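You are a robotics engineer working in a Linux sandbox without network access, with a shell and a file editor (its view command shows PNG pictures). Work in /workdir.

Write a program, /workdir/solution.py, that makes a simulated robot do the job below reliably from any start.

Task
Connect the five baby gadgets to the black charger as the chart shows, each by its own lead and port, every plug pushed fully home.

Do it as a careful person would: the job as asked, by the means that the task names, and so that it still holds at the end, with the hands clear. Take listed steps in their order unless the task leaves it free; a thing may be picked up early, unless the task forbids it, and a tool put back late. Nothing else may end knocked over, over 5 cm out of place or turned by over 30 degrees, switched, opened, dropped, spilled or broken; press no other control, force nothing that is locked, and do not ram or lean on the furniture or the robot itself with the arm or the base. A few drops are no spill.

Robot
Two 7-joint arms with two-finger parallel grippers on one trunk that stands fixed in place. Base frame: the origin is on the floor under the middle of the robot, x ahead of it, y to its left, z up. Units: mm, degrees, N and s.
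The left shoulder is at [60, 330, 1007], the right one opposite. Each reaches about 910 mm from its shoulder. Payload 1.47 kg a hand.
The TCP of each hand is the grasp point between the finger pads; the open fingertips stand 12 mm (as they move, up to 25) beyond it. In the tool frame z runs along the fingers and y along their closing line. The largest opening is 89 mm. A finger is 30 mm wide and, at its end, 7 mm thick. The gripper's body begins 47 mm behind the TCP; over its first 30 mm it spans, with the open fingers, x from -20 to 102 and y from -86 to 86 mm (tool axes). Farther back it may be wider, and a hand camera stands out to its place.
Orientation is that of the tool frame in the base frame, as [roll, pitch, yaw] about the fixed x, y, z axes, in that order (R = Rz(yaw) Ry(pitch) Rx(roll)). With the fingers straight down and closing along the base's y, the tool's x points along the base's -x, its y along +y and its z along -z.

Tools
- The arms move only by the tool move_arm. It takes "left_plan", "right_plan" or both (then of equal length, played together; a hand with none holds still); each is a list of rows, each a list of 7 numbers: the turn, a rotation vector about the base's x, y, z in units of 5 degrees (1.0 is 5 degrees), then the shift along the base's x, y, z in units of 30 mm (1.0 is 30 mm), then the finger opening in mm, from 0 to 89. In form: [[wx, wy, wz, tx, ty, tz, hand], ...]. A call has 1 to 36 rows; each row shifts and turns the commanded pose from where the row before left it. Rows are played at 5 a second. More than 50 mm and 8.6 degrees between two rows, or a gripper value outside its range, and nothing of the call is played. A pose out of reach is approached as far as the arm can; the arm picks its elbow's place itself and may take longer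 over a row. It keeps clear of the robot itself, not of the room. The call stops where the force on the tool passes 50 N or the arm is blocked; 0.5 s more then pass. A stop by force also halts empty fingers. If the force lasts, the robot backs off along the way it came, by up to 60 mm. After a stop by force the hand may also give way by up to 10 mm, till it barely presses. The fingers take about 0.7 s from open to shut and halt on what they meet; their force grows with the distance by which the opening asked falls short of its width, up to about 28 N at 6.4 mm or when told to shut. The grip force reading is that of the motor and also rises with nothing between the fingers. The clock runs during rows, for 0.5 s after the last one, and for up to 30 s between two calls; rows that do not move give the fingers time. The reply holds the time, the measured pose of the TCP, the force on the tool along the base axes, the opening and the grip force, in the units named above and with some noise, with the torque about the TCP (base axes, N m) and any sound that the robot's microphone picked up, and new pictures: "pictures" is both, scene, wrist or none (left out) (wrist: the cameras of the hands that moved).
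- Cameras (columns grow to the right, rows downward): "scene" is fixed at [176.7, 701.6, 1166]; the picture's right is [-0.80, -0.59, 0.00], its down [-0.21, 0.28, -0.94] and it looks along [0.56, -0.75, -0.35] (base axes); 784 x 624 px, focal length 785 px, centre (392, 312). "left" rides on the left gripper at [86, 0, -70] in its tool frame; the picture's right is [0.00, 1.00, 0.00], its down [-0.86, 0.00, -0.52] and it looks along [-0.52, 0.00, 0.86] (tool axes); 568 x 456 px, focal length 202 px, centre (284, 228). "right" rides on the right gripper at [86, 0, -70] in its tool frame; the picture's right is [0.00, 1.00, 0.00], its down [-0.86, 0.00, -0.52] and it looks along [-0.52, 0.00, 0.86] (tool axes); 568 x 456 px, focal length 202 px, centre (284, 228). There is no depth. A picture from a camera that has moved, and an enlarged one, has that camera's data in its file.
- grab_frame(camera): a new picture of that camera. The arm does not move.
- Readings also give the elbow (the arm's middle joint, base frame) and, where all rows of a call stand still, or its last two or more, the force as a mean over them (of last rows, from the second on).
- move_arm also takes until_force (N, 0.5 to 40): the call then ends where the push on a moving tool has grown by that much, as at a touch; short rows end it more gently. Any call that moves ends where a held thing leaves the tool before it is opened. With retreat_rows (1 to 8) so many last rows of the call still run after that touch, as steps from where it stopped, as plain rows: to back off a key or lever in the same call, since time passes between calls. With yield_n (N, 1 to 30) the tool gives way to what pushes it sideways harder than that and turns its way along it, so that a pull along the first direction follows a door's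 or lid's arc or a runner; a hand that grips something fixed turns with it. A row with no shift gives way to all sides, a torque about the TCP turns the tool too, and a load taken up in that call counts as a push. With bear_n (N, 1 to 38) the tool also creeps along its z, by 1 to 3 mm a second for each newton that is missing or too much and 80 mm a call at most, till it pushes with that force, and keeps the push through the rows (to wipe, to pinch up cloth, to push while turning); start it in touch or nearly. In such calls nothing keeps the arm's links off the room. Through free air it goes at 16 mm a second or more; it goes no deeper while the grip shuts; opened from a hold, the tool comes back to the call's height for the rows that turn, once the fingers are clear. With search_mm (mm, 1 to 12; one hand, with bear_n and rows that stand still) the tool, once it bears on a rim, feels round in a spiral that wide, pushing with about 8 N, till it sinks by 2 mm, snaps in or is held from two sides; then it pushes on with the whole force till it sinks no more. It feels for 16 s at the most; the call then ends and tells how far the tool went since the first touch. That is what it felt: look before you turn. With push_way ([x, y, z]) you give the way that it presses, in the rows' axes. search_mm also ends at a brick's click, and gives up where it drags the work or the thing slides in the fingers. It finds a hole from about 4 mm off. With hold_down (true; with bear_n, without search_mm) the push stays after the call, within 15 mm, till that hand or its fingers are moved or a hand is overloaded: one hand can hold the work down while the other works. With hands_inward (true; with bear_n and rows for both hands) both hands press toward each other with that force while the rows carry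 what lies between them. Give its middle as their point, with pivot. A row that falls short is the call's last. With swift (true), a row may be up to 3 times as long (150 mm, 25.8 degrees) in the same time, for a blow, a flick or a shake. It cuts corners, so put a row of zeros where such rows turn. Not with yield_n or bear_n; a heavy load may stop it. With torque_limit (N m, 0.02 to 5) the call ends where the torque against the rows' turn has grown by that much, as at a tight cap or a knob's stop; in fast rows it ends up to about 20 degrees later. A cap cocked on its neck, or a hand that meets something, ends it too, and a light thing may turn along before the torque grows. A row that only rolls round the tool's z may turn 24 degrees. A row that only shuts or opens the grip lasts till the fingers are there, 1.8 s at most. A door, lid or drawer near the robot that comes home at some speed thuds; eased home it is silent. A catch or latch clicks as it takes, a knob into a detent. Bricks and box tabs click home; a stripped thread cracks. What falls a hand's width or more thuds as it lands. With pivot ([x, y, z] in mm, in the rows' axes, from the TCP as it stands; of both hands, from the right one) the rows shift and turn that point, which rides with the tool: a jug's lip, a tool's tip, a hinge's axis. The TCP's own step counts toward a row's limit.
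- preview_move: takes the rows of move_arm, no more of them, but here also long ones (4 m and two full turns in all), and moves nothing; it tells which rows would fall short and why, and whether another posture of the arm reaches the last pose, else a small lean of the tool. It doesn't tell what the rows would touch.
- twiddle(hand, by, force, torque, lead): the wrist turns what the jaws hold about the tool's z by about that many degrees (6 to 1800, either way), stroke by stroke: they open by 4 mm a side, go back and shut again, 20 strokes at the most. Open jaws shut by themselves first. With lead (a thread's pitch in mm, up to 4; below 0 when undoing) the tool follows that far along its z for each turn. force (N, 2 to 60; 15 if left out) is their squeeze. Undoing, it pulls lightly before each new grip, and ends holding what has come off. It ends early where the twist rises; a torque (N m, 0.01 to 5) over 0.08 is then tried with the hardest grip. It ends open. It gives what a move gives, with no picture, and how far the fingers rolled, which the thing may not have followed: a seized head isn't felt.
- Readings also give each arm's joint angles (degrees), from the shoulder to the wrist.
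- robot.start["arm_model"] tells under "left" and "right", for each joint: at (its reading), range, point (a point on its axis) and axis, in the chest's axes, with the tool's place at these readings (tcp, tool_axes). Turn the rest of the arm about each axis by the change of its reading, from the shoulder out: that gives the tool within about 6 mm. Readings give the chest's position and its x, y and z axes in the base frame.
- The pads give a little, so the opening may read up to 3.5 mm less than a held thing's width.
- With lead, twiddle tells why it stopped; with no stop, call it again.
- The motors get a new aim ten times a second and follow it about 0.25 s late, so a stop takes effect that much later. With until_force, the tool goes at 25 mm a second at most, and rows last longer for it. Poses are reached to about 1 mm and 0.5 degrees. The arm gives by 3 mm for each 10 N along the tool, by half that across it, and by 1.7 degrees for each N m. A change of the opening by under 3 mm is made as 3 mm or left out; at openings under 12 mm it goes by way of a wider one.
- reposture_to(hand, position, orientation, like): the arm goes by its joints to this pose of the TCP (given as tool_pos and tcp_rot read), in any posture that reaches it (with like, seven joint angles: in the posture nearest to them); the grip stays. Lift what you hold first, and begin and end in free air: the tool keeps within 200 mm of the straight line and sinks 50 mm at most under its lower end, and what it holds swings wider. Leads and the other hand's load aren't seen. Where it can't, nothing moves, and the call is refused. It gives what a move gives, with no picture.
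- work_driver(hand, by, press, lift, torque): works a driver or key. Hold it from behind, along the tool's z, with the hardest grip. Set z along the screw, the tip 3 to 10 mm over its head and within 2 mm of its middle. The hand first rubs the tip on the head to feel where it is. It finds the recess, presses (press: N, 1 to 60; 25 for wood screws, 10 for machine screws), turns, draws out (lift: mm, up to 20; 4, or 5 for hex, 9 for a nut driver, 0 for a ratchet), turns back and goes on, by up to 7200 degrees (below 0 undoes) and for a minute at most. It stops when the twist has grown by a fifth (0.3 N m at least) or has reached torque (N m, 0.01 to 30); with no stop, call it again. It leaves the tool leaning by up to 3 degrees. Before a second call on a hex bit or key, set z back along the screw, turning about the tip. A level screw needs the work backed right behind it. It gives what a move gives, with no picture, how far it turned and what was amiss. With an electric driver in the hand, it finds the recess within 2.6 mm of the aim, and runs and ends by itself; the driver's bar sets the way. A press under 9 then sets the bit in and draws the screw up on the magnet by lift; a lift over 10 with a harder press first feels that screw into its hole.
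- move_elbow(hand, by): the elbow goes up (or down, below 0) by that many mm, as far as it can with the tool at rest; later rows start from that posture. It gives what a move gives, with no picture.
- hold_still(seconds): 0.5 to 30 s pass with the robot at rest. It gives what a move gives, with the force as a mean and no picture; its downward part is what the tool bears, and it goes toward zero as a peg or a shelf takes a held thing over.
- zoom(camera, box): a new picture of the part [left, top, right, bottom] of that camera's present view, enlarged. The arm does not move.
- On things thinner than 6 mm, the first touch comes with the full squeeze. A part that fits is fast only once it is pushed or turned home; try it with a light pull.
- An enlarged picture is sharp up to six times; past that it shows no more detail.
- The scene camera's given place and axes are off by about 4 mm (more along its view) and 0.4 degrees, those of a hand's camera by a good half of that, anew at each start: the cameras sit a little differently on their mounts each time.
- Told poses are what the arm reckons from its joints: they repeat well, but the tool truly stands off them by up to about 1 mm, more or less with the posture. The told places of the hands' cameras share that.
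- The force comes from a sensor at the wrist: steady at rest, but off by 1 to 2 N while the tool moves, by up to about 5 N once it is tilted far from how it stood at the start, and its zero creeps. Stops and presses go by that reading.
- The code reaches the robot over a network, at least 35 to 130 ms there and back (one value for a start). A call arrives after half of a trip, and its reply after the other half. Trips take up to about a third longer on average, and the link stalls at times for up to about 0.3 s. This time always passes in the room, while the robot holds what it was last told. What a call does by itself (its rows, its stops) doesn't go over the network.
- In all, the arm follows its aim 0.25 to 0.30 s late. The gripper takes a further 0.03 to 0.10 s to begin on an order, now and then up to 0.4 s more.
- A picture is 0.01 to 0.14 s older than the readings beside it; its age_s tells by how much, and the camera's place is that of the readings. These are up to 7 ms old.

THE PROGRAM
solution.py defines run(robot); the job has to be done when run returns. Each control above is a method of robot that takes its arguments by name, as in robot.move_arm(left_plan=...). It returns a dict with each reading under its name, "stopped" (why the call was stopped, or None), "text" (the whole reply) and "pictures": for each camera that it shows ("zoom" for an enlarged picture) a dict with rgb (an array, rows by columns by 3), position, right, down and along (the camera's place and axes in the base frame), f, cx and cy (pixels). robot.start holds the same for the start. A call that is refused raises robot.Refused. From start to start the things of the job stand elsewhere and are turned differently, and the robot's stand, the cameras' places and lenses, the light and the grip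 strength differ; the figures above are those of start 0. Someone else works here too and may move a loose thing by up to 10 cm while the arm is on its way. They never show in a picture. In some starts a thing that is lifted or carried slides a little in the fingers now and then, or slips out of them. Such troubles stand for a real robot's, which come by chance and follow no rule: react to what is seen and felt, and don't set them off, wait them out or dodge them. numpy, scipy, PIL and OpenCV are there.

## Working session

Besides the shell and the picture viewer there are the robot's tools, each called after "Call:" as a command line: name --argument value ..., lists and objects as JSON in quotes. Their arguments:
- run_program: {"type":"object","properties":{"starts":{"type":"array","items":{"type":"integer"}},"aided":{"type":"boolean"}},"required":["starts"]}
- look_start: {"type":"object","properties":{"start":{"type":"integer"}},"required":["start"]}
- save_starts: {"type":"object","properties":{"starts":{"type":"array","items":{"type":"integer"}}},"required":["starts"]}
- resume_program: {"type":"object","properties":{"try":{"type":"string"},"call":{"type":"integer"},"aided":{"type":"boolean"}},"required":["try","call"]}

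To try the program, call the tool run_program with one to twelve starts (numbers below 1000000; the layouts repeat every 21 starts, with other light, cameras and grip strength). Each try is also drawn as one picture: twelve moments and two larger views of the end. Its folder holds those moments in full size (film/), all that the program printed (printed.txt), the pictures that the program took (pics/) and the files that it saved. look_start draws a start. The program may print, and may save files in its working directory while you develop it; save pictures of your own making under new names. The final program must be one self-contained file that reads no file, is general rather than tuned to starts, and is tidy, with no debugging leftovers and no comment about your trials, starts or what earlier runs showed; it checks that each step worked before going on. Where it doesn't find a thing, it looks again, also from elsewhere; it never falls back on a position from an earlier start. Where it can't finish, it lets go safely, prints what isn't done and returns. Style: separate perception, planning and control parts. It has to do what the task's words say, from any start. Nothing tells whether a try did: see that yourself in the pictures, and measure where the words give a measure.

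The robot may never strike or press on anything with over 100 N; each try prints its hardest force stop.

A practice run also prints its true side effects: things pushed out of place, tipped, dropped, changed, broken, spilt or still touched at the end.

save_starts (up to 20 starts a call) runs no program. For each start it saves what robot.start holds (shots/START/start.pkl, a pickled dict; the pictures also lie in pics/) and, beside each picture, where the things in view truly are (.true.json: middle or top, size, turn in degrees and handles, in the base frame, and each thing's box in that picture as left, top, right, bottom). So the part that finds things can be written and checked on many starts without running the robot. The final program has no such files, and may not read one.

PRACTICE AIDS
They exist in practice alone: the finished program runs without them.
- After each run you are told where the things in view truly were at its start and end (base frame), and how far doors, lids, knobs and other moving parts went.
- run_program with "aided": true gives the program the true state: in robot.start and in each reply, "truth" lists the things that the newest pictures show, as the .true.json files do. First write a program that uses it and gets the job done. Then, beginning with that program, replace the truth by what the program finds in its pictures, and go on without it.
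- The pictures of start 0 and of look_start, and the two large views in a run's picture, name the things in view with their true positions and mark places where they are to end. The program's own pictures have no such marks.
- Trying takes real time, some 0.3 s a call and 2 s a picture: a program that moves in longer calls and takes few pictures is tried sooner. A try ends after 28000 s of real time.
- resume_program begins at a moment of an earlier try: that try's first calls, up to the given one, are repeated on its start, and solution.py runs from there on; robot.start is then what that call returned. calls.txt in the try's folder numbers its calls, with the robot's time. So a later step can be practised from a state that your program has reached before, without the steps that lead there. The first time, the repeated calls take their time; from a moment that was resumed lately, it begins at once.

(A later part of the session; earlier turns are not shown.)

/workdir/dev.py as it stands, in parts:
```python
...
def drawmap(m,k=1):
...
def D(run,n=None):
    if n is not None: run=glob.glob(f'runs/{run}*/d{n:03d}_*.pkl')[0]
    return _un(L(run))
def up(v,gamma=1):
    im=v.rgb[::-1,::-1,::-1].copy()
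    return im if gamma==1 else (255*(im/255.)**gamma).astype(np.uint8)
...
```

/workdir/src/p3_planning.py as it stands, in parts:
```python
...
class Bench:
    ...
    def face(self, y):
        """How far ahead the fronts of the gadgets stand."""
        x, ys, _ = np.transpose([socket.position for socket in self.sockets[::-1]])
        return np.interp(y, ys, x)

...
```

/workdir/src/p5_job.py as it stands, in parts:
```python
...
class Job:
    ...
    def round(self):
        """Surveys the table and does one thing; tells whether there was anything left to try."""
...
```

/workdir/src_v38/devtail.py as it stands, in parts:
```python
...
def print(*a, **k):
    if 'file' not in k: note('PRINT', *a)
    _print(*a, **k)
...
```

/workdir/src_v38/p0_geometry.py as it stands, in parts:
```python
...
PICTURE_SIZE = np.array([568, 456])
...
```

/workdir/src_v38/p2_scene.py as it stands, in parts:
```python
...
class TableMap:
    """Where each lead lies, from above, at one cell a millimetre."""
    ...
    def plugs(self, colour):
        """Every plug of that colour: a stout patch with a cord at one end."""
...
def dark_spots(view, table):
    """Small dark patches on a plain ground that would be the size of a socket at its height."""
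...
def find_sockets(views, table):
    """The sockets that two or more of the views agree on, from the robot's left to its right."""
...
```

```bash
cd /workdir; ls runs/039_start1024 | grep -i "row\|missed\|cal" | head -8; cat > t.py <<'EOF'
from dev import *
d=D('039_start1024',6); views,table=d['views'],d['table']
print(table)
ims=[]
for v in views:
    print(v.eye, [ (s[1].round(1).tolist(),round(s[2],1),round(s[3],1)) for s in dark_spots(v,table)])
    im=up(v,0.7)
    for s in dark_spots(v,table): cv2.circle(im,tuple(np.round((PICTURE_SIZE-s[0])*16).astype(int)),24,(0,0,255),-1,cv2.LINE_AA,4)
    ims.append(im)
for s in find_sockets(views,table): print(s.kind,s.position)
m=D('039_start1024',31)['view']; h=D('039_start1024',30)['view']
cv2.imwrite('v/a.png',np.vstack([np.hstack([ims[0],ims[3],ims[5]]),np.hstack([ims[2],up(h,.7),up(m,.7)])]))
EOF
python t.py
```

```text
calls.txt
d001_cal.pkl
d002_cal.pkl
d003_row.pkl
d004_row.pkl
d005_row.pkl
d006_row.pkl
d031_missed.pkl
740.3407510009449
[474.35  47.13 985.49] [([688.2, -136.0, 777.3], np.float64(7.3), np.float64(5.1)), ([688.6, -50.5, 777.3], np.float64(14.0), np.float64(3.7)), ([689.1, -12.4, 777.3], np.float64(14.0), np.float64(4.4)), ([689.1, 25.7, 777.3], np.float64(13.3), np.float64(4.4)), ([689.1, 63.8, 777.3], np.float64(14.0), np.float64(4.4)), ([689.3, 101.6, 777.3], np.float64(13.3), np.float64(4.4)), ([690.0, 202.0, 777.3], np.float64(9.6), np.float64(3.0)), ([1091.4, 90.5, 777.3], np.float64(12.7), np.float64(2.8))]
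[ 475.46 -372.45  983.07] [([610.4, -402.6, 777.3], np.float64(5.4), np.float64(3.6)), ([685.8, -235.3, 777.3], np.float64(10.2), np.float64(2.9)), ([686.4, -359.7, 777.3], np.float64(10.2), np.float64(2.9)), ([711.6, -346.2, 777.3], np.float64(8.5), np.float64(7.7))]
[473.43 188.14 984.48] [([541.7, 195.3, 777.3], np.float64(7.3), np.float64(3.4)), ([688.3, 25.9, 777.3], np.float64(14.7), np.float64(4.4)), ([688.3, 64.1, 777.3], np.float64(14.7), np.float64(4.4)), ([688.3, 102.2, 777.3], np.float64(14.0), np.float64(4.4)), ([689.2, 202.3, 777.3], np.float64(9.6), np.float64(3.0)), ([689.9, 313.1, 777.3], np.float64(7.4), np.float64(5.2))]
[ 475.46 -232.25  983.37] [([685.5, -133.7, 777.3], np.float64(7.3), np.float64(5.1)), ([685.0, -49.4, 777.3], np.float64(15.2), np.float64(4.4)), ([686.4, -359.3, 777.3], np.float64(10.2), np.float64(2.9)), ([686.1, -235.0, 777.3], np.float64(9.5), np.float64(2.2))]
[474.23 327.54 984.78] [([689.8, 312.6, 777.3], np.float64(7.4), np.float64(5.2)), ([688.9, 202.0, 777.3], np.float64(9.6), np.float64(2.2)), ([808.6, 231.0, 777.3], np.float64(5.6), np.float64(9.4)), ([844.2, 583.2, 777.3], np.float64(7.0), np.float64(6.0))]
[475.76 -91.95 982.97] [([567.1, -113.0, 777.3], np.float64(4.7), np.float64(3.2)), ([598.0, -79.9, 777.3], np.float64(5.2), np.float64(2.3)), ([685.1, -10.0, 777.3], np.float64(14.5), np.float64(5.1)), ([684.4, 27.4, 777.3], np.float64(15.2), np.float64(4.3)), ([684.4, 65.0, 777.3], np.float64(15.2), np.float64(4.3)), ([685.6, -132.3, 777.3], np.float64(7.3), np.float64(5.1)), ([685.3, -47.6, 777.3], np.float64(13.8), np.float64(4.4)), ([686.1, -233.4, 777.3], np.float64(10.2), np.float64(2.9)), ([710.3, -119.5, 777.3], np.float64(6.1), np.float64(6.1)), ([722.5, 46.5, 777.3], np.float64(13.4), np.float64(7.9)), ([1081.6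, 140.1, 777.3], np.float64(7.0), np.float64(2.8))]
round [689.16 312.7  778.01]
flat [689.42 202.01 777.28]
port [689.64 101.76 776.55]
port [685.99  64.57 778.58]
port [685.68  26.86 778.86]
port [683.22 -11.07 781.1 ]
port [685.27 -48.87 778.33]
round [ 685.24 -133.36  778.51]
flat [ 687.37 -234.59  775.99]
flat [ 686.96 -359.68  776.79]
```

View /workdir/v/a.png

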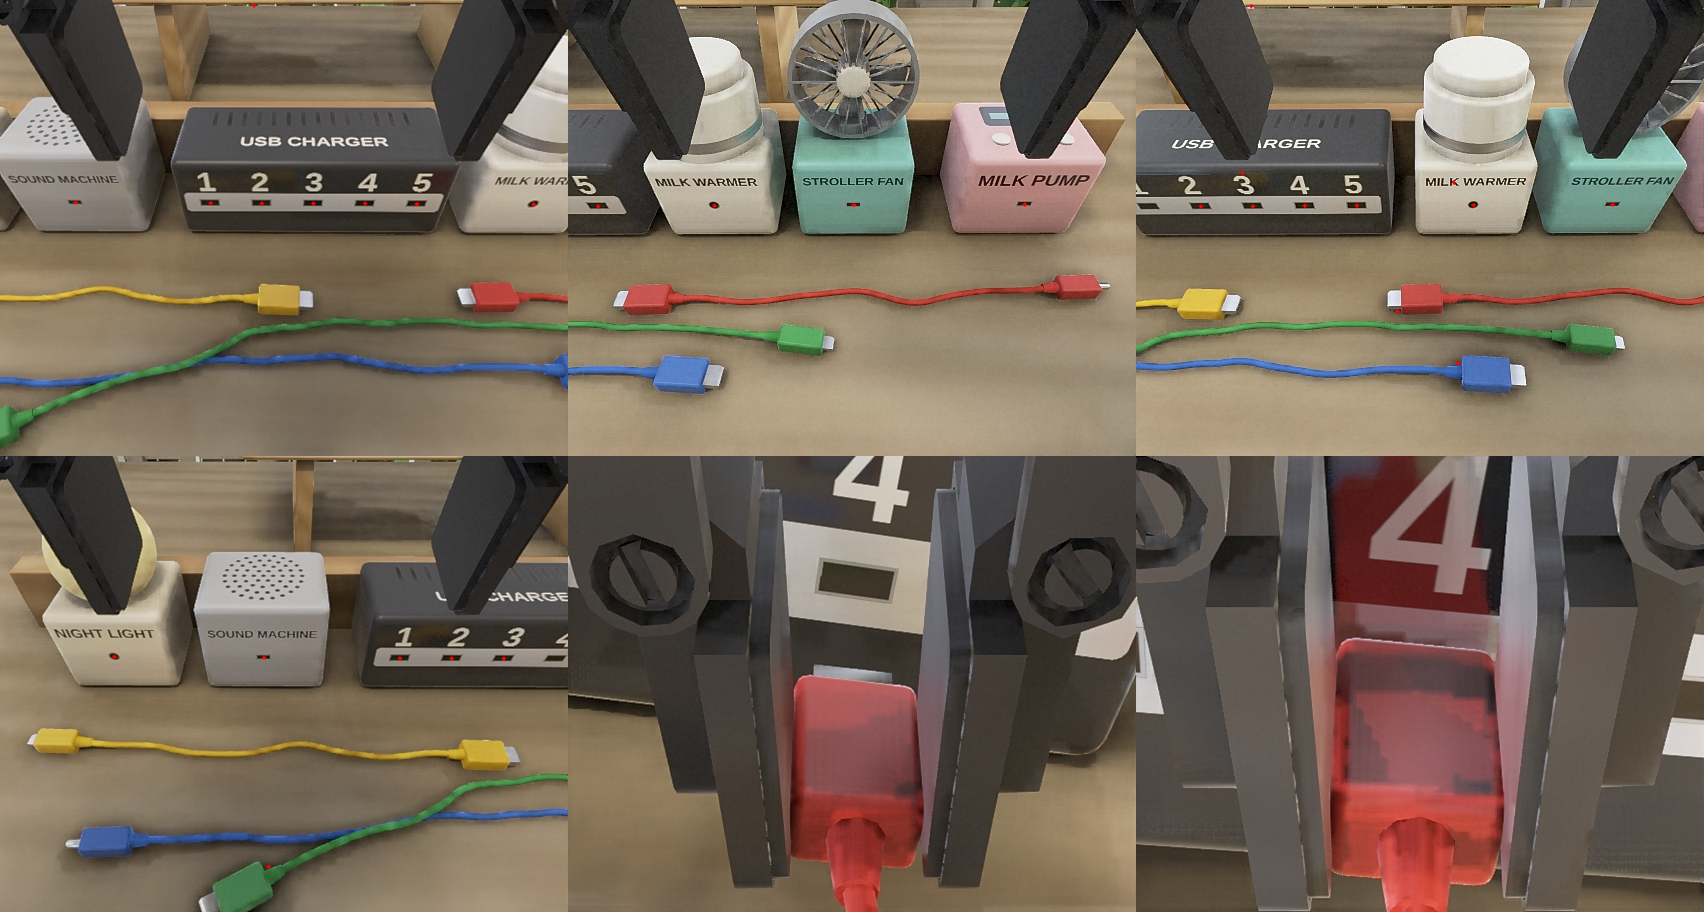

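```bash
cd /workdir; cat > t.py <<'EOF'
from dev import *
import os
rows=[]
for r in sorted(glob.glob('runs/03[039]_*')+glob.glob('runs/02[89]_*')):
    fs=sorted(glob.glob(r+'/d00[3-6]_row.pkl'))
    if not fs: continue
    d=D(fs[-1]); views,table=d['views'],d['table']
    so=[s for s in find_sockets(views,table)]
    if len(so)!=10: print(r,len(so)); continue
    P=np.array([s.position for s in so]); x0=688 if P[:,0].mean()<710 else 738
    z=P[:,2]-777
    # same-camera heights
    hs=[]
    for k in (0,1):
        hs.append([s.position[2]-777 for s in find_sockets(views[k::2],table)])
    allh=hs[0]+hs[1]
    print(os.path.basename(r), 'table %.1f'%(table-740),'med %.1f'%np.median(z),'worst %.1f'%z[np.abs(z).argmax()],'| L %.1f R %.1f both %.1f'%(np.median(hs[0]),np.median(hs[1]),np.median(allh)),'x %.1f..%.1f'%((P[:,0]-x0).min(),(P[:,0]-x0).max()))
EOF
python t.py
```

```text
028_start204 table 1.2 med 0.8 worst 1.5 | L -0.0 R 0.9 both 0.7 x 1.0..2.5
028_start217 table -0.5 med -0.2 worst -1.1 | L 0.5 R -0.6 both -0.4 x 1.1..2.3
028_start218 table 0.4 med 0.4 worst 0.6 | L 0.2 R 0.2 both 0.2 x 0.5..1.6
028_start225 table -1.0 med -0.9 worst -1.2 | L -1.5 R 0.0 both -1.0 x 1.2..1.8
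028_start228 table -0.5 med -1.2 worst -1.8 | L -0.0 R -0.6 both -0.1 x 1.2..3.9
028_start245 table 0.8 med 0.7 worst 1.8 | L -0.1 R 0.8 both 0.7 x 0.0..2.4
028_start250 table 0.0 med 0.3 worst 1.3 | L 0.5 R -0.1 both 0.2 x -0.8..1.5
028_start262 table 0.7 med 1.0 worst 2.3 | L 0.3 R -0.6 both -0.3 x -1.1..1.9
028_start265 table 0.8 med 1.2 worst 1.9 | L -0.0 R 0.5 both 0.3 x -1.4..0.5
028_start268 table -0.2 med 0.0 worst -0.7 | L 0.7 R 0.0 both 0.2 x -0.5..1.9
028_start290 table 0.6 med 0.1 worst 1.1 | L 0.7 R -0.4 both 0.5 x 1.4..3.3
028_start76 table -0.1 med 0.1 worst 0.3 | L 0.3 R 0.4 both 0.3 x 1.2..2.6
029_start204 table 1.3 med 1.5 worst 1.8 | L 1.3 R 1.3 both 1.3 x 0.7..2.6
029_start217 table -0.4 med -0.1 worst -0.5 | L -0.1 R -0.2 both -0.1 x 1.3..2.2
029_start222 table -0.2 med -0.2 worst -1.0 | L -0.6 R -0.2 both -0.5 x 1.8..3.2
029_start228 table -0.7 med -1.5 worst -1.9 | L -0.1 R 0.0 both -0.0 x 0.3..4.2
029_start233 table -1.4 med -1.0 worst -2.5 | L -0.0 R -0.6 both -0.3 x 1.6..4.4
029_start241 table -0.8 med -0.4 worst -1.1 | L 0.8 R -1.1 both -0.9 x -1.2..2.6
029_start262 table 1.3 med 1.5 worst 2.2 | L 1.5 R 0.6 both 1.4 x -0.8..1.2
029_start271 table -0.6 med -1.0 worst -1.5 | L -0.9 R 0.2 both -0.6 x 1.4..3.3
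029_start281 table -0.8 med -1.5 worst -1.9 | L 0.5 R -0.1 both 0.2 x 0.5..3.7
029_start291 table 0.4 med 0.5 worst 1.2 | L 0.3 R -0.5 both -0.0 x -1.4..2.1
029_start295 table 0.2 med -1.2 worst -1.7 | L 0.9 R 0.3 both 0.7 x 0.6..4.1
029_start299 table 0.2 med -0.1 worst -0.8 | L 1.0 R -0.5 both 0.0 x 2.2..3.9
030_start204 table 0.9 med 1.6 worst 2.1 | L 0.2 R 1.0 both 0.4 x 0.2..2.7
030_start217 table -0.3 med -0.6 worst -0.9 | L 0.2 R -0.6 both -0.2 x 1.4..2.5
030_start233 table -1.4 med -1.4 worst -2.6 | L -2.1 R -0.4 both -1.1 x 1.7..4.2
030_start281 table -1.0 med -1.3 worst -1.7 | L 0.4 R -0.6 both 0.4 x 1.0..3.2
030_start295 table 0.1 med -1.3 worst -1.7 | L 1.6 R 0.3 both 1.0 x 1.0..4.4
030_start299 table -0.1 med -0.0 worst 0.8 | L 0.8 R -0.6 both 0.6 x 1.4..3.5
030_start336 table 0.3 med 0.2 worst 1.0 | L 0.1 R 0.3 both 0.2 x 1.2..2.5
030_start339 table -0.4 med -0.5 worst -1.6 | L 0.5 R -0.4 both -0.2 x 0.5..1.9
030_start340 table -0.8 med -0.6 worst -2.0 | L -0.1 R 0.1 both -0.1 x 1.0..2.5
030_start342 table -0.3 med -0.6 worst -1.3 | L 0.3 R -0.4 both 0.1 x 0.7..2.5
030_start345 table -0.6 med -1.1 worst -2.0 | L -0.3 R -0.2 both -0.2 x 0.7..4.1
030_start347 table 1.3 med 1.0 worst 3.3 | L 0.3 R -0.3 both -0.0 x -1.7..3.3
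033_start346 table 0.1 med -0.1 worst -0.9 | L 0.6 R 0.2 both 0.5 x 1.8..3.5
033_start348 table -0.4 med -0.3 worst -1.6 | L 1.4 R -0.8 both 0.9 x -0.5..2.9
033_start349 table -0.2 med -0.3 worst -0.8 | L -0.3 R -0.2 both -0.3 x 0.5..2.4
033_start350 table 0.1 med 0.1 worst 0.6 | L 0.5 R 0.6 both 0.5 x 0.8..2.3
033_start352 table -0.8 med -0.7 worst -1.7 | L 1.0 R -1.4 both 0.9 x -1.3..2.6
033_start353 table -0.3 med -0.0 worst -0.4 | L -0.2 R 0.1 both -0.1 x 1.1..2.5
033_start354 table 0.1 med 0.0 worst -1.0 | L 0.2 R -0.6 both 0.0 x 1.2..2.7
033_start355 table -0.2 med -0.2 worst -0.7 | L -0.3 R -0.0 both -0.2 x 1.6..2.7
033_start356 table -0.7 med -0.7 worst -1.1 | L -0.4 R -0.3 both -0.4 x 1.6..2.6
runs/033_start358 11
033_start364 table 1.5 med 2.2 worst 4.0 | L 0.1 R 0.6 both 0.3 x -2.5..2.2
033_start368 table -1.8 med -1.8 worst -3.0 | L -0.8 R -0.3 both -0.7 x 1.1..4.6
039_start1011 table -0.5 med -0.4 worst -0.8 | L 0.3 R -0.6 both -0.3 x -0.9..1.4
runs/039_start1013 11
039_start1020 table -0.7 med -0.3 worst 1.3 | L 0.2 R 0.1 both 0.2 x -0.7..2.2
039_start1021 table 0.5 med 1.0 worst 1.7 | L 1.5 R 0.1 both 1.4 x 2.4..3.6
039_start1022 table -0.9 med -0.8 worst -1.2 | L -0.9 R 0.6 both -0.6 x 0.2..1.8
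039_start1023 table 0.1 med 0.2 worst 1.3 | L 0.4 R 0.0 both 0.2 x 1.6..2.5
039_start1024 table 0.3 med 1.2 worst 4.1 | L 0.3 R -1.3 both -0.2 x -4.8..1.6
039_start1025 table 0.3 med 0.9 worst 1.7 | L 0.5 R 0.2 both 0.2 x -0.2..3.0
039_start1026 table 0.2 med 0.1 worst 0.7 | L 0.2 R 0.7 both 0.4 x 0.7..1.7
039_start1027 table -0.3 med -0.4 worst -0.8 | L 0.2 R 0.4 both 0.3 x 1.0..3.2
039_start1028 table -0.3 med -0.3 worst -1.0 | L -0.2 R 0.2 both -0.0 x 1.7..2.7
039_start1029 table 0.5 med 0.4 worst 1.0 | L 0.5 R -0.2 both 0.2 x -0.1..1.9
```

```bash
cd /workdir; grep -v "fits\|  adv\|  aim\|@ before\|reposture" runs/039_start1013/log.txt | awk -F'[][ ]' '$2>=90 && $2<=270' | cut -c1-230; echo; grep -v "fits\|  adv\|  aim\|@ before\|reposture" runs/039_start1025/log.txt | awk -F'[][ ]' '$2>=95 && $2<=175' | cut -c1-230; cat show.py
```

```text
[91 154s] == checkpoint
[96 158s]     dump 8 survey
[96 158s] survey ly[614, -69, -23]21 sy[545, 182, 84]15 lb[535, -357, -95]17 sb[559, 63, 87]13 lg[599, -36, 75]12 sg[542, -455, -96]12 lr[629, -100, 53]19 sr[573, -366, -75]15 lp[529, 128, 89]17 sp[510, -313, -93]14
[96 158s] order [9.2] b:l2.6/s1.6 y:l5.5/s3.1 g:l1.2/s1.9 r:l3.1/s3.1 p:l0.6/s0.1 b>y g>y g>r
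[96 158s]   options Lb7.81 Lg7.08
[96 158s] pick Hoist green both [ 599.2  -36.   542.1 -455.1] [511.9 502.7 600.1  87.9] 12 1.15
[100 168s]     dump 9 lost
[100 168s] PRINT green lead: there is no place to take hold
[102 170s] == checkpoint
[107 178s]     dump 10 survey
[107 178s] survey ly[615, -69, -23]21 sy[546, 182, 85]15 lb[535, -358, -92]17 sb[559, 64, 88]13 lg[600, -37, 74]12 sg[542, -449, -93]11 lr[629, -100, 49]19 sr[572, -366, -75]14 lp[529, 127, 87]17 sp[510, -313, -92]14
[107 178s] order [9.8] b:l2.6/s1.6 y:l5.5/s3.1 g:l1.9/s2.5 r:l3.1/s3.1 p:l0.7/s0.1 b>y g>y g>r
[107 178s]   options Lb8.51 Lg7.74 Dg9.95
[107 178s] pick Hoist green both [ 599.7  -37.   542.3 -449. ] [520.6 479.4 607.3  71.3] 12 1.14
[111 191s]     dump 11 lost
[111 191s] PRINT green lead: there is no place to take hold
[113 193s] == checkpoint
[118 198s]     dump 12 survey
[118 198s] survey ly[614, -69, -22]23 sy[545, 182, 84]15 lb[534, -357, -93]17 sb[559, 63, 87]14 lg[599, -35, 77]13 sg[542, -455, -96]12 lr[629, -100, 54]20 sr[573, -367, -74]14 lp[528, 128, 87]18 sp[510, -313, -95]15
[118 198s] order [10.6] b:l2.6/s1.6 y:l5.5/s3.1 g:l2.6/s3.3 r:l3.1/s3.1 p:l0.7/s0.1 b>y g>y g>r
[118 198s]   options Lb9.20 Lg8.82 Dg10.17
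[118 198s] pick Hoist green both [ 598.9  -35.5  541.8 -455.4] [511.8 503.2 600.2  87.5] 12 1.21
[122 208s]     dump 13 lost
[122 208s] PRINT green lead: there is no place to take hold
[124 211s] == checkpoint
[129 214s]     dump 14 survey
[129 214s] survey ly[614, -69, -24]22 sy[546, 183, 86]15 lb[535, -357, -95]17 sb[559, 63, 88]13 lg[599, -36, 75]12 sg[542, -455, -96]12 lr[629, -100, 53]19 sr[573, -366, -76]15 lp[529, 128, 88]17 sp[510, -313, -93]14
[129 214s] order [11.3] b:l2.6/s1.6 y:l5.5/s3.1 g:l3.3/s4.0 r:l3.1/s3.1 p:l0.7/s0.1 b>y g>y g>r
[129 214s]   options Lb9.91 Lg9.83 Dg10.39
[129 214s] pick Hoist green both [ 599.2  -36.   542.  -455.4] [511.9 502.9 600.1  87.8] 12 1.17
[133 224s]     dump 15 lost
[133 224s] PRINT green lead: there is no place to take hold
[135 226s] == checkpoint
[140 234s]     dump 16 survey
[140 234s] survey ly[615, -69, -24]21 sy[546, 182, 85]15 lb[535, -358, -93]17 sb[559, 63, 88]13 lg[600, -36, 74]13 sg[543, -448, -90]11 lr[629, -100, 48]19 sr[573, -366, -76]14 lp[529, 127, 87]17 sp[510, -313, -93]14
[140 234s] order [11.9] b:l2.6/s1.6 y:l5.5/s3.1 g:l4.0/s4.5 r:l3.1/s3.1 p:l0.7/s0.1 b>y g>y g>r
[140 234s]   options Lb10.62 Lg10.40 Dg10.56
[140 234s] pick Hoist green both [ 599.8  -36.4  542.8 -448.2] [520.6 479.2 607.3  71.4] 12 1.21
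[144 247s]     dump 17 lost
[144 247s] PRINT green lead: there is no place to take hold
[146 250s] == checkpoint
[151 253s]     dump 18 survey
[151 253s] survey ly[614, -69, -24]23 sy[545, 183, 85]15 lb[534, -357, -96]17 sb[559, 63, 88]13 lg[599, -36, 76]13 sg[542, -455, -96]12 lr[629, -100, 53]20 sr[573, -366, -74]14 lp[529, 128, 87]18 sp[510, -313, -93]15
[151 253s] order [12.7] b:l2.6/s1.6 y:l5.5/s3.1 g:l4.7/s5.4 r:l3.1/s3.1 p:l0.6/s0.1 b>y g>y g>r
[151 253s]   options Lb11.31 Lg11.56 Dg10.82
[152 253s] pick Drag green right [ 576.8 -108.7] [ 0 40] [ 573.2 -113.3  764.8 -288.     0.     0. ]
[157 266s]   touch True 0.26 0.5 [0.1 0.4 0.3] Grasp(pose=array([ 572.4, -113.6,  764.8, -287.1,    0. ,    0. ]), opening=np.float64(16.0), cost=np.float64(0.0), over_cord=np.False_)
[159 269s]   took 2.9
[167 280s] == checkpoint
[172 282s]     dump 19 survey
[172 282s] survey ly[615, -69, -19]23 sy[545, 183, 86]15 lb[535, -358, -92]18 sb[559, 63, 88]13 lg[596, -2, 80]14 sg[545, -414, -94]12 lr[629, -100, 53]20 sr[573, -366, -74]14 lp[529, 128, 89]18 sp[510, -313, -94]15
[172 282s] order [8.9] b:l2.6/s1.6 g:l2.0/s2.2 y:l4.4/s2.1 r:l3.1/s3.1 p:l0.7/s0.1 b>y g>y g>r
[172 282s]   options Lb8.07 Lg7.47
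[172 282s] pick Hoist green both [ 596.3   -2.   545.5 -414. ] [520.7 479.1 607.3  71.6] 12 1.38
[179 297s]   touch True 0.56 0.43 [-0.1 -0.1  0.4] Grasp(pose=array([594.8,   1.9, 764.8, 255.8,   0. ,   0. ]), opening=np.float64(24.676225887938763), cost=np.float64(0.0), over_cord=np.False_)
[181 299s]   took 12.0
[187 306s]   touch True 0.36 0.38 [0.2 0.  0.6] Grasp(pose=array([ 544.9, -415.3,  764.8, -273.5,    0. ,    0. ]), opening=np.float64(23.9746388239279), cost=np.float64(0.0), over_cord=np.False_)
[189 309s]   took 12.0
[195 338s]     dump 20 lifted
[205 350s] == checkpoint
[210 353s]     dump 21 survey
[210 353s] survey ly[615, -69, -18]23 sy[545, 183, 85]15 lb[535, -357, -94]18 sb[558, 63, 87]13 lg[519, 487, 103]12 sg[607, 70, -78]12 lr[629, -100, 53]20 sr[573, -366, -73]14 lp[528, 128, 88]18 sp[510, -313, -93]15
[210 353s] order [5.5] b:l2.3/s1.6 y:l3.2/s2.1 r:l0.2/s0.7 p:l0.7/s0.1 g:l4.0/s1.5 b>y
[210 353s]   options Lb5.51
[210 353s] pick Hoist blue both [ 558.2   63.4  534.8 -357.1] [592.9 445.6 615.   25.1] 3 -0.0
[217 368s]   touch True 0.26 0.5 [-0.1  0.   0.4] Grasp(pose=array([557.8,  67.5, 764.8, 266.8,   0. ,   0. ]), opening=np.float64(26.109553037871283), cost=np.float64(0.0), over_cord=np.False_)
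[219 370s]   took 14.1
[225 377s]   touch True 4.06 0.36 [-0.3  0.   1. ] Grasp(pose=array([ 533.7, -360. ,  764.8, -273.4,    0. ,    0. ]), opening=np.float64(29.206390739347405), cost=np.float64(0.0), over_cord=np.False_)
[227 380s]   took 17.9
[233 404s]     dump 22 lifted
[243 416s] == checkpoint
[248 420s]     dump 23 survey
[248 420s] survey ly[615, -69, -22]23 sy[545, 182, 85]15 lb[617, 23, -88]17 sb[593, 447, 91]13 lg[518, 488, 103]12 sg[606, 74, -82]10 lr[629, -100, 54]20 sr[573, -367, -74]14 lp[528, 128, 87]18 sp[510, -314, -92]15
[248 420s] order [2.7] y:l2.2/s1.3 b:l0.0/s0.1 r:l0.2/s0.7 p:l0.6/s0.1 g:l3.6/s1.0
[248 420s]   options Dy2.16
[249 420s] pick Drag yellow right [576.8 -55.7] [  15 -200] [ 581.6  -58.7  766.7 -203.6    0.    -8. ]
[254 436s]   touch True 0.36 0.36 [0.1 0.3 0.5] Grasp(pose=array([ 582.3,  -56.5,  765.8, -207.2,    0. ,   -4. ]), opening=np.float64(16.418538842464752), cost=np.float64(2.0), over_cord=np.False_)
[256 438s]   took 6.1
[257 439s] PRINT yellow lead: the fingers are not closed on it alone
[259 442s] == checkpoint
[264 446s]     dump 24 survey
[264 446s] survey ly[616, -68, -24]22 sy[546, 183, 86]15 lb[617, 26, -91]18 sb[593, 447, 92]14 lg[519, 487, 103]12 sg[606, 72, -81]10 lr[629, -100, 52]19 sr[572, -366, -74]15 lp[529, 128, 89]18 sp[510, -313, -95]15
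[264 446s] order [2.9] y:l2.2/s1.3 b:l0.1/s0.1 r:l0.2/s0.7 p:l0.7/s0.1 g:l3.7/s1.2
[264 446s]   options Dy3.11
[265 446s] pick small yellow plug left 0.0  tilt 12.0
[270 463s]     dump 25 lying

[97 144s]   push True  66.3/19/1,3* 66.5/24/1,3* e66.5/1/-0,0 18.7
[100 148s] == checkpoint
[105 149s]     dump 10 survey
[105 149s] survey lb[587, -110, -87]17 sb[571, 313, 92]13 lg[546, 211, 93]18 sg[592, -208, -77]14 lr[630, -33, 86]18 sr[618, -327, -91]15 lp[526, 99, 96]19 sp[581, -338, -85]14
[105 149s]   hidden small yellow plug [609.3 404.2]
[105 149s] order [1.9] y:s0.7 b:l1.3/s0.3 r:l0.6/s1.0 g:l4.6/s0.3 p:l0.0/s0.0
[105 149s]   options Dy1.89 Lg2.11
[105 149s] PRINT yellow lead: its plug is not to be seen
[105 149s] == checkpoint
[110 155s]     dump 11 survey
[110 155s] survey sy[601, 391, 77]14 lb[587, -111, -87]17 sb[571, 311, 92]14 lg[546, 210, 90]18 sg[592, -209, -77]14 lr[629, -34, 86]19 sr[618, -327, -91]15 lp[526, 97, 95]18 sp[581, -339, -84]14
[110 155s] order [2.5] y:s1.3 b:l1.2/s0.3 r:l0.6/s0.9 g:l4.6/s0.3 p:l0.0/s0.0
[110 155s]   options Dy1.92 Lg2.57 Dr2.74
[111 155s] pick Drag yellow left [590.3 352.2] [ 30 -20] [592.9 357.6 765.  261.1   0.    0. ]
[116 169s]   touch True 0.35 -0.03 [0.  0.  0.2] Grasp(pose=array([591.1, 357.8, 765. , 262.9,   0. ,   0. ]), opening=np.float64(16.0), cost=np.float64(0.0), over_cord=np.False_)
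[118 171s]   took 6.0
[119 172s] PRINT yellow lead: the fingers are not closed on it alone
[121 175s] == checkpoint
[126 178s]     dump 12 survey
[126 178s] survey lb[587, -109, -88]17 sb[571, 313, 91]13 lg[546, 211, 92]17 sg[592, -208, -77]14 lr[628, -37, 94]18 sr[618, -327, -91]15 lp[526, 99, 97]19 sp[581, -338, -84]14
[126 178s]   hidden small yellow plug [603.3 406.2]
[126 178s] order [3.3] y:s2.1 b:l1.3/s0.3 r:l0.6/s0.9 g:l4.6/s0.3 p:l0.0/s0.0
[126 178s]   options Dy2.82 Lg3.40 Dr3.57
[127 178s] pick Drag yellow left [592.3 352.2] [ 15 -80] [590.7 357.7 765.  265.    0.    0. ]
[132 192s]   touch True 0.25 0.35 [0.  0.4 0.2] Grasp(pose=array([588.9, 357.9, 765. , 266.6,   0. ,   0. ]), opening=np.float64(16.0), cost=np.float64(0.0), over_cord=np.False_)
[134 195s]   took 6.5
[135 196s] PRINT yellow lead: the fingers are not closed on it alone
[137 198s] == checkpoint
[142 202s]     dump 13 survey
[142 202s] survey lb[587, -110, -88]17 sb[571, 313, 92]14 lg[546, 211, 93]18 sg[592, -208, -77]14 lr[629, -34, 86]18 sr[618, -327, -91]15 lp[526, 99, 96]19 sp[581, -339, -84]14
[142 202s]   hidden small yellow plug [597.3 407.2]
[142 202s] order [4.] y:s2.8 b:l1.3/s0.3 r:l0.6/s0.9 g:l4.6/s0.3 p:l0.0/s0.0
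[142 202s]   options Dy3.82 Lg4.10 Dr4.25
[143 202s] pick Drag yellow left [585.3 352.2] [ 30 -40] [587.5 357.9 765.  269.    0.    0. ]
[148 216s]   touch True 0.15 0.3 [0.  0.  0.2] Grasp(pose=array([586.3, 357.8, 765. , 269.8,   0. ,   0. ]), opening=np.float64(16.0), cost=np.float64(0.0), over_cord=np.False_)
[150 218s]   took 6.0
[151 219s] PRINT yellow lead: the fingers are not closed on it alone
[153 221s] == checkpoint
[158 224s]     dump 14 survey
[158 224s] survey sy[586, 393, 89]15 lb[587, -110, -89]17 sb[571, 312, 92]14 lg[546, 209, 92]18 sg[592, -209, -77]14 lr[630, -33, 87]19 sr[618, -327, -91]15 lp[526, 97, 95]18 sp[581, -338, -84]14
[158 224s] order [2.4] y:s1.2 b:l1.3/s0.3 r:l0.6/s1.0 g:l4.6/s0.3 p:l0.0/s0.0
[158 224s]   options Lg2.49 Dr2.67
[159 224s] pick small yellow plug left 0.0  tilt 12.0
[164 240s]     dump 15 lying
[167 245s]   touch True -0.13 0.25 [-0.2  0.3  0.1] Grasp(pose=array([585.7, 385.2, 767.6,  89.3,  12. ,   0. ]), opening=np.float64(26.0), cost=np.float64(0.0), over_cord=np.False_)
[170 247s]   held 13.9 was [  5.7  -0.  -23.5   0.  -13.9  -0. ] is [  5.5  -0.  -23.7   0.  -13.8  -0.1] 0.99
[170 247s]     dump 16 held
exec(open('dev.py').read())
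def surveys(run,cols=2,out='v/a.png',k=0.85,pick=None):
    ims=[];lb=[]
    for i,f in enumerate(sorted(glob.glob(f'runs/{run}*/d*_survey.pkl'))):
        if pick is not None and i not in pick: continue
        d=D(f); b=d['bench']; face=b.face(b.middle)
        m=TableMap(d['views'],b.table,(face-260,b.middle-480),(face+25,b.middle+480))
        ims.append(np.clip(m.rgb[::-1,::-1,::-1],0,255).astype(np.uint8)); lb.append(f.split('/')[-1][:4])
    mont(ims,cols,out,k,lb)
if __name__=='__main__':
    surveys(sys.argv[1],pick=eval(sys.argv[2]) if len(sys.argv)>2 else None)
```

```bash
cd /workdir; cat > t.py <<'EOF'
from dev import *
ims=[]
for r,n in (('039_start1013',8),('039_start1025',10),('039_start1025',12)):
    d=D(r,n); b=d['bench']; face=b.face(b.middle)
    m=TableMap(d['views'],b.table,(face-260,b.middle-560),(face-4,b.middle+560))
    a,c=drawmap(m); ims+= [a,c]
A=np.vstack(ims)
ims=[]
for r,n in (('039_start1013',9),('039_start1013',11),('039_start1013',13)):
    d=D(r,n); b=d['bench']; p=d['plug']
    m=TableMap(d['views'],b.table,p-110,np.minimum(p+110,(b.face(p[1])-3,1e9)))
    a,c=drawmap(m,1); print(p,[(s.pose,s.breadth) for s in m.plugs('green')])
    ims.append(cv2.resize(up(d['views'][0]),(440,353))); ims.append(cv2.copyMakeBorder(np.hstack([a,c]),0,159+220-len(a)-220,0,0,0)[:159,:440] if 0 else cv2.resize(np.hstack([a,c]),(440,159)))
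B=np.vstack(ims)
cv2.imwrite('v/a.png',np.hstack([A,B[:len(A)]]))
EOF
python t.py
```

```text
[599.22 -36.05] [(array([595.89, -44.72, 746.14,  75.75,   0.  ,   0.  ]), np.float64(13.324837970499743))]
[599.69 -36.99] [(array([595.88, -45.22, 746.14,  73.62,   0.  ,   0.  ]), np.float64(13.132566473340336))]
[598.91 -35.46] [(array([596.11, -44.96, 746.14,  73.31,   0.  ,   0.  ]), np.float64(13.106426468234604))]
```

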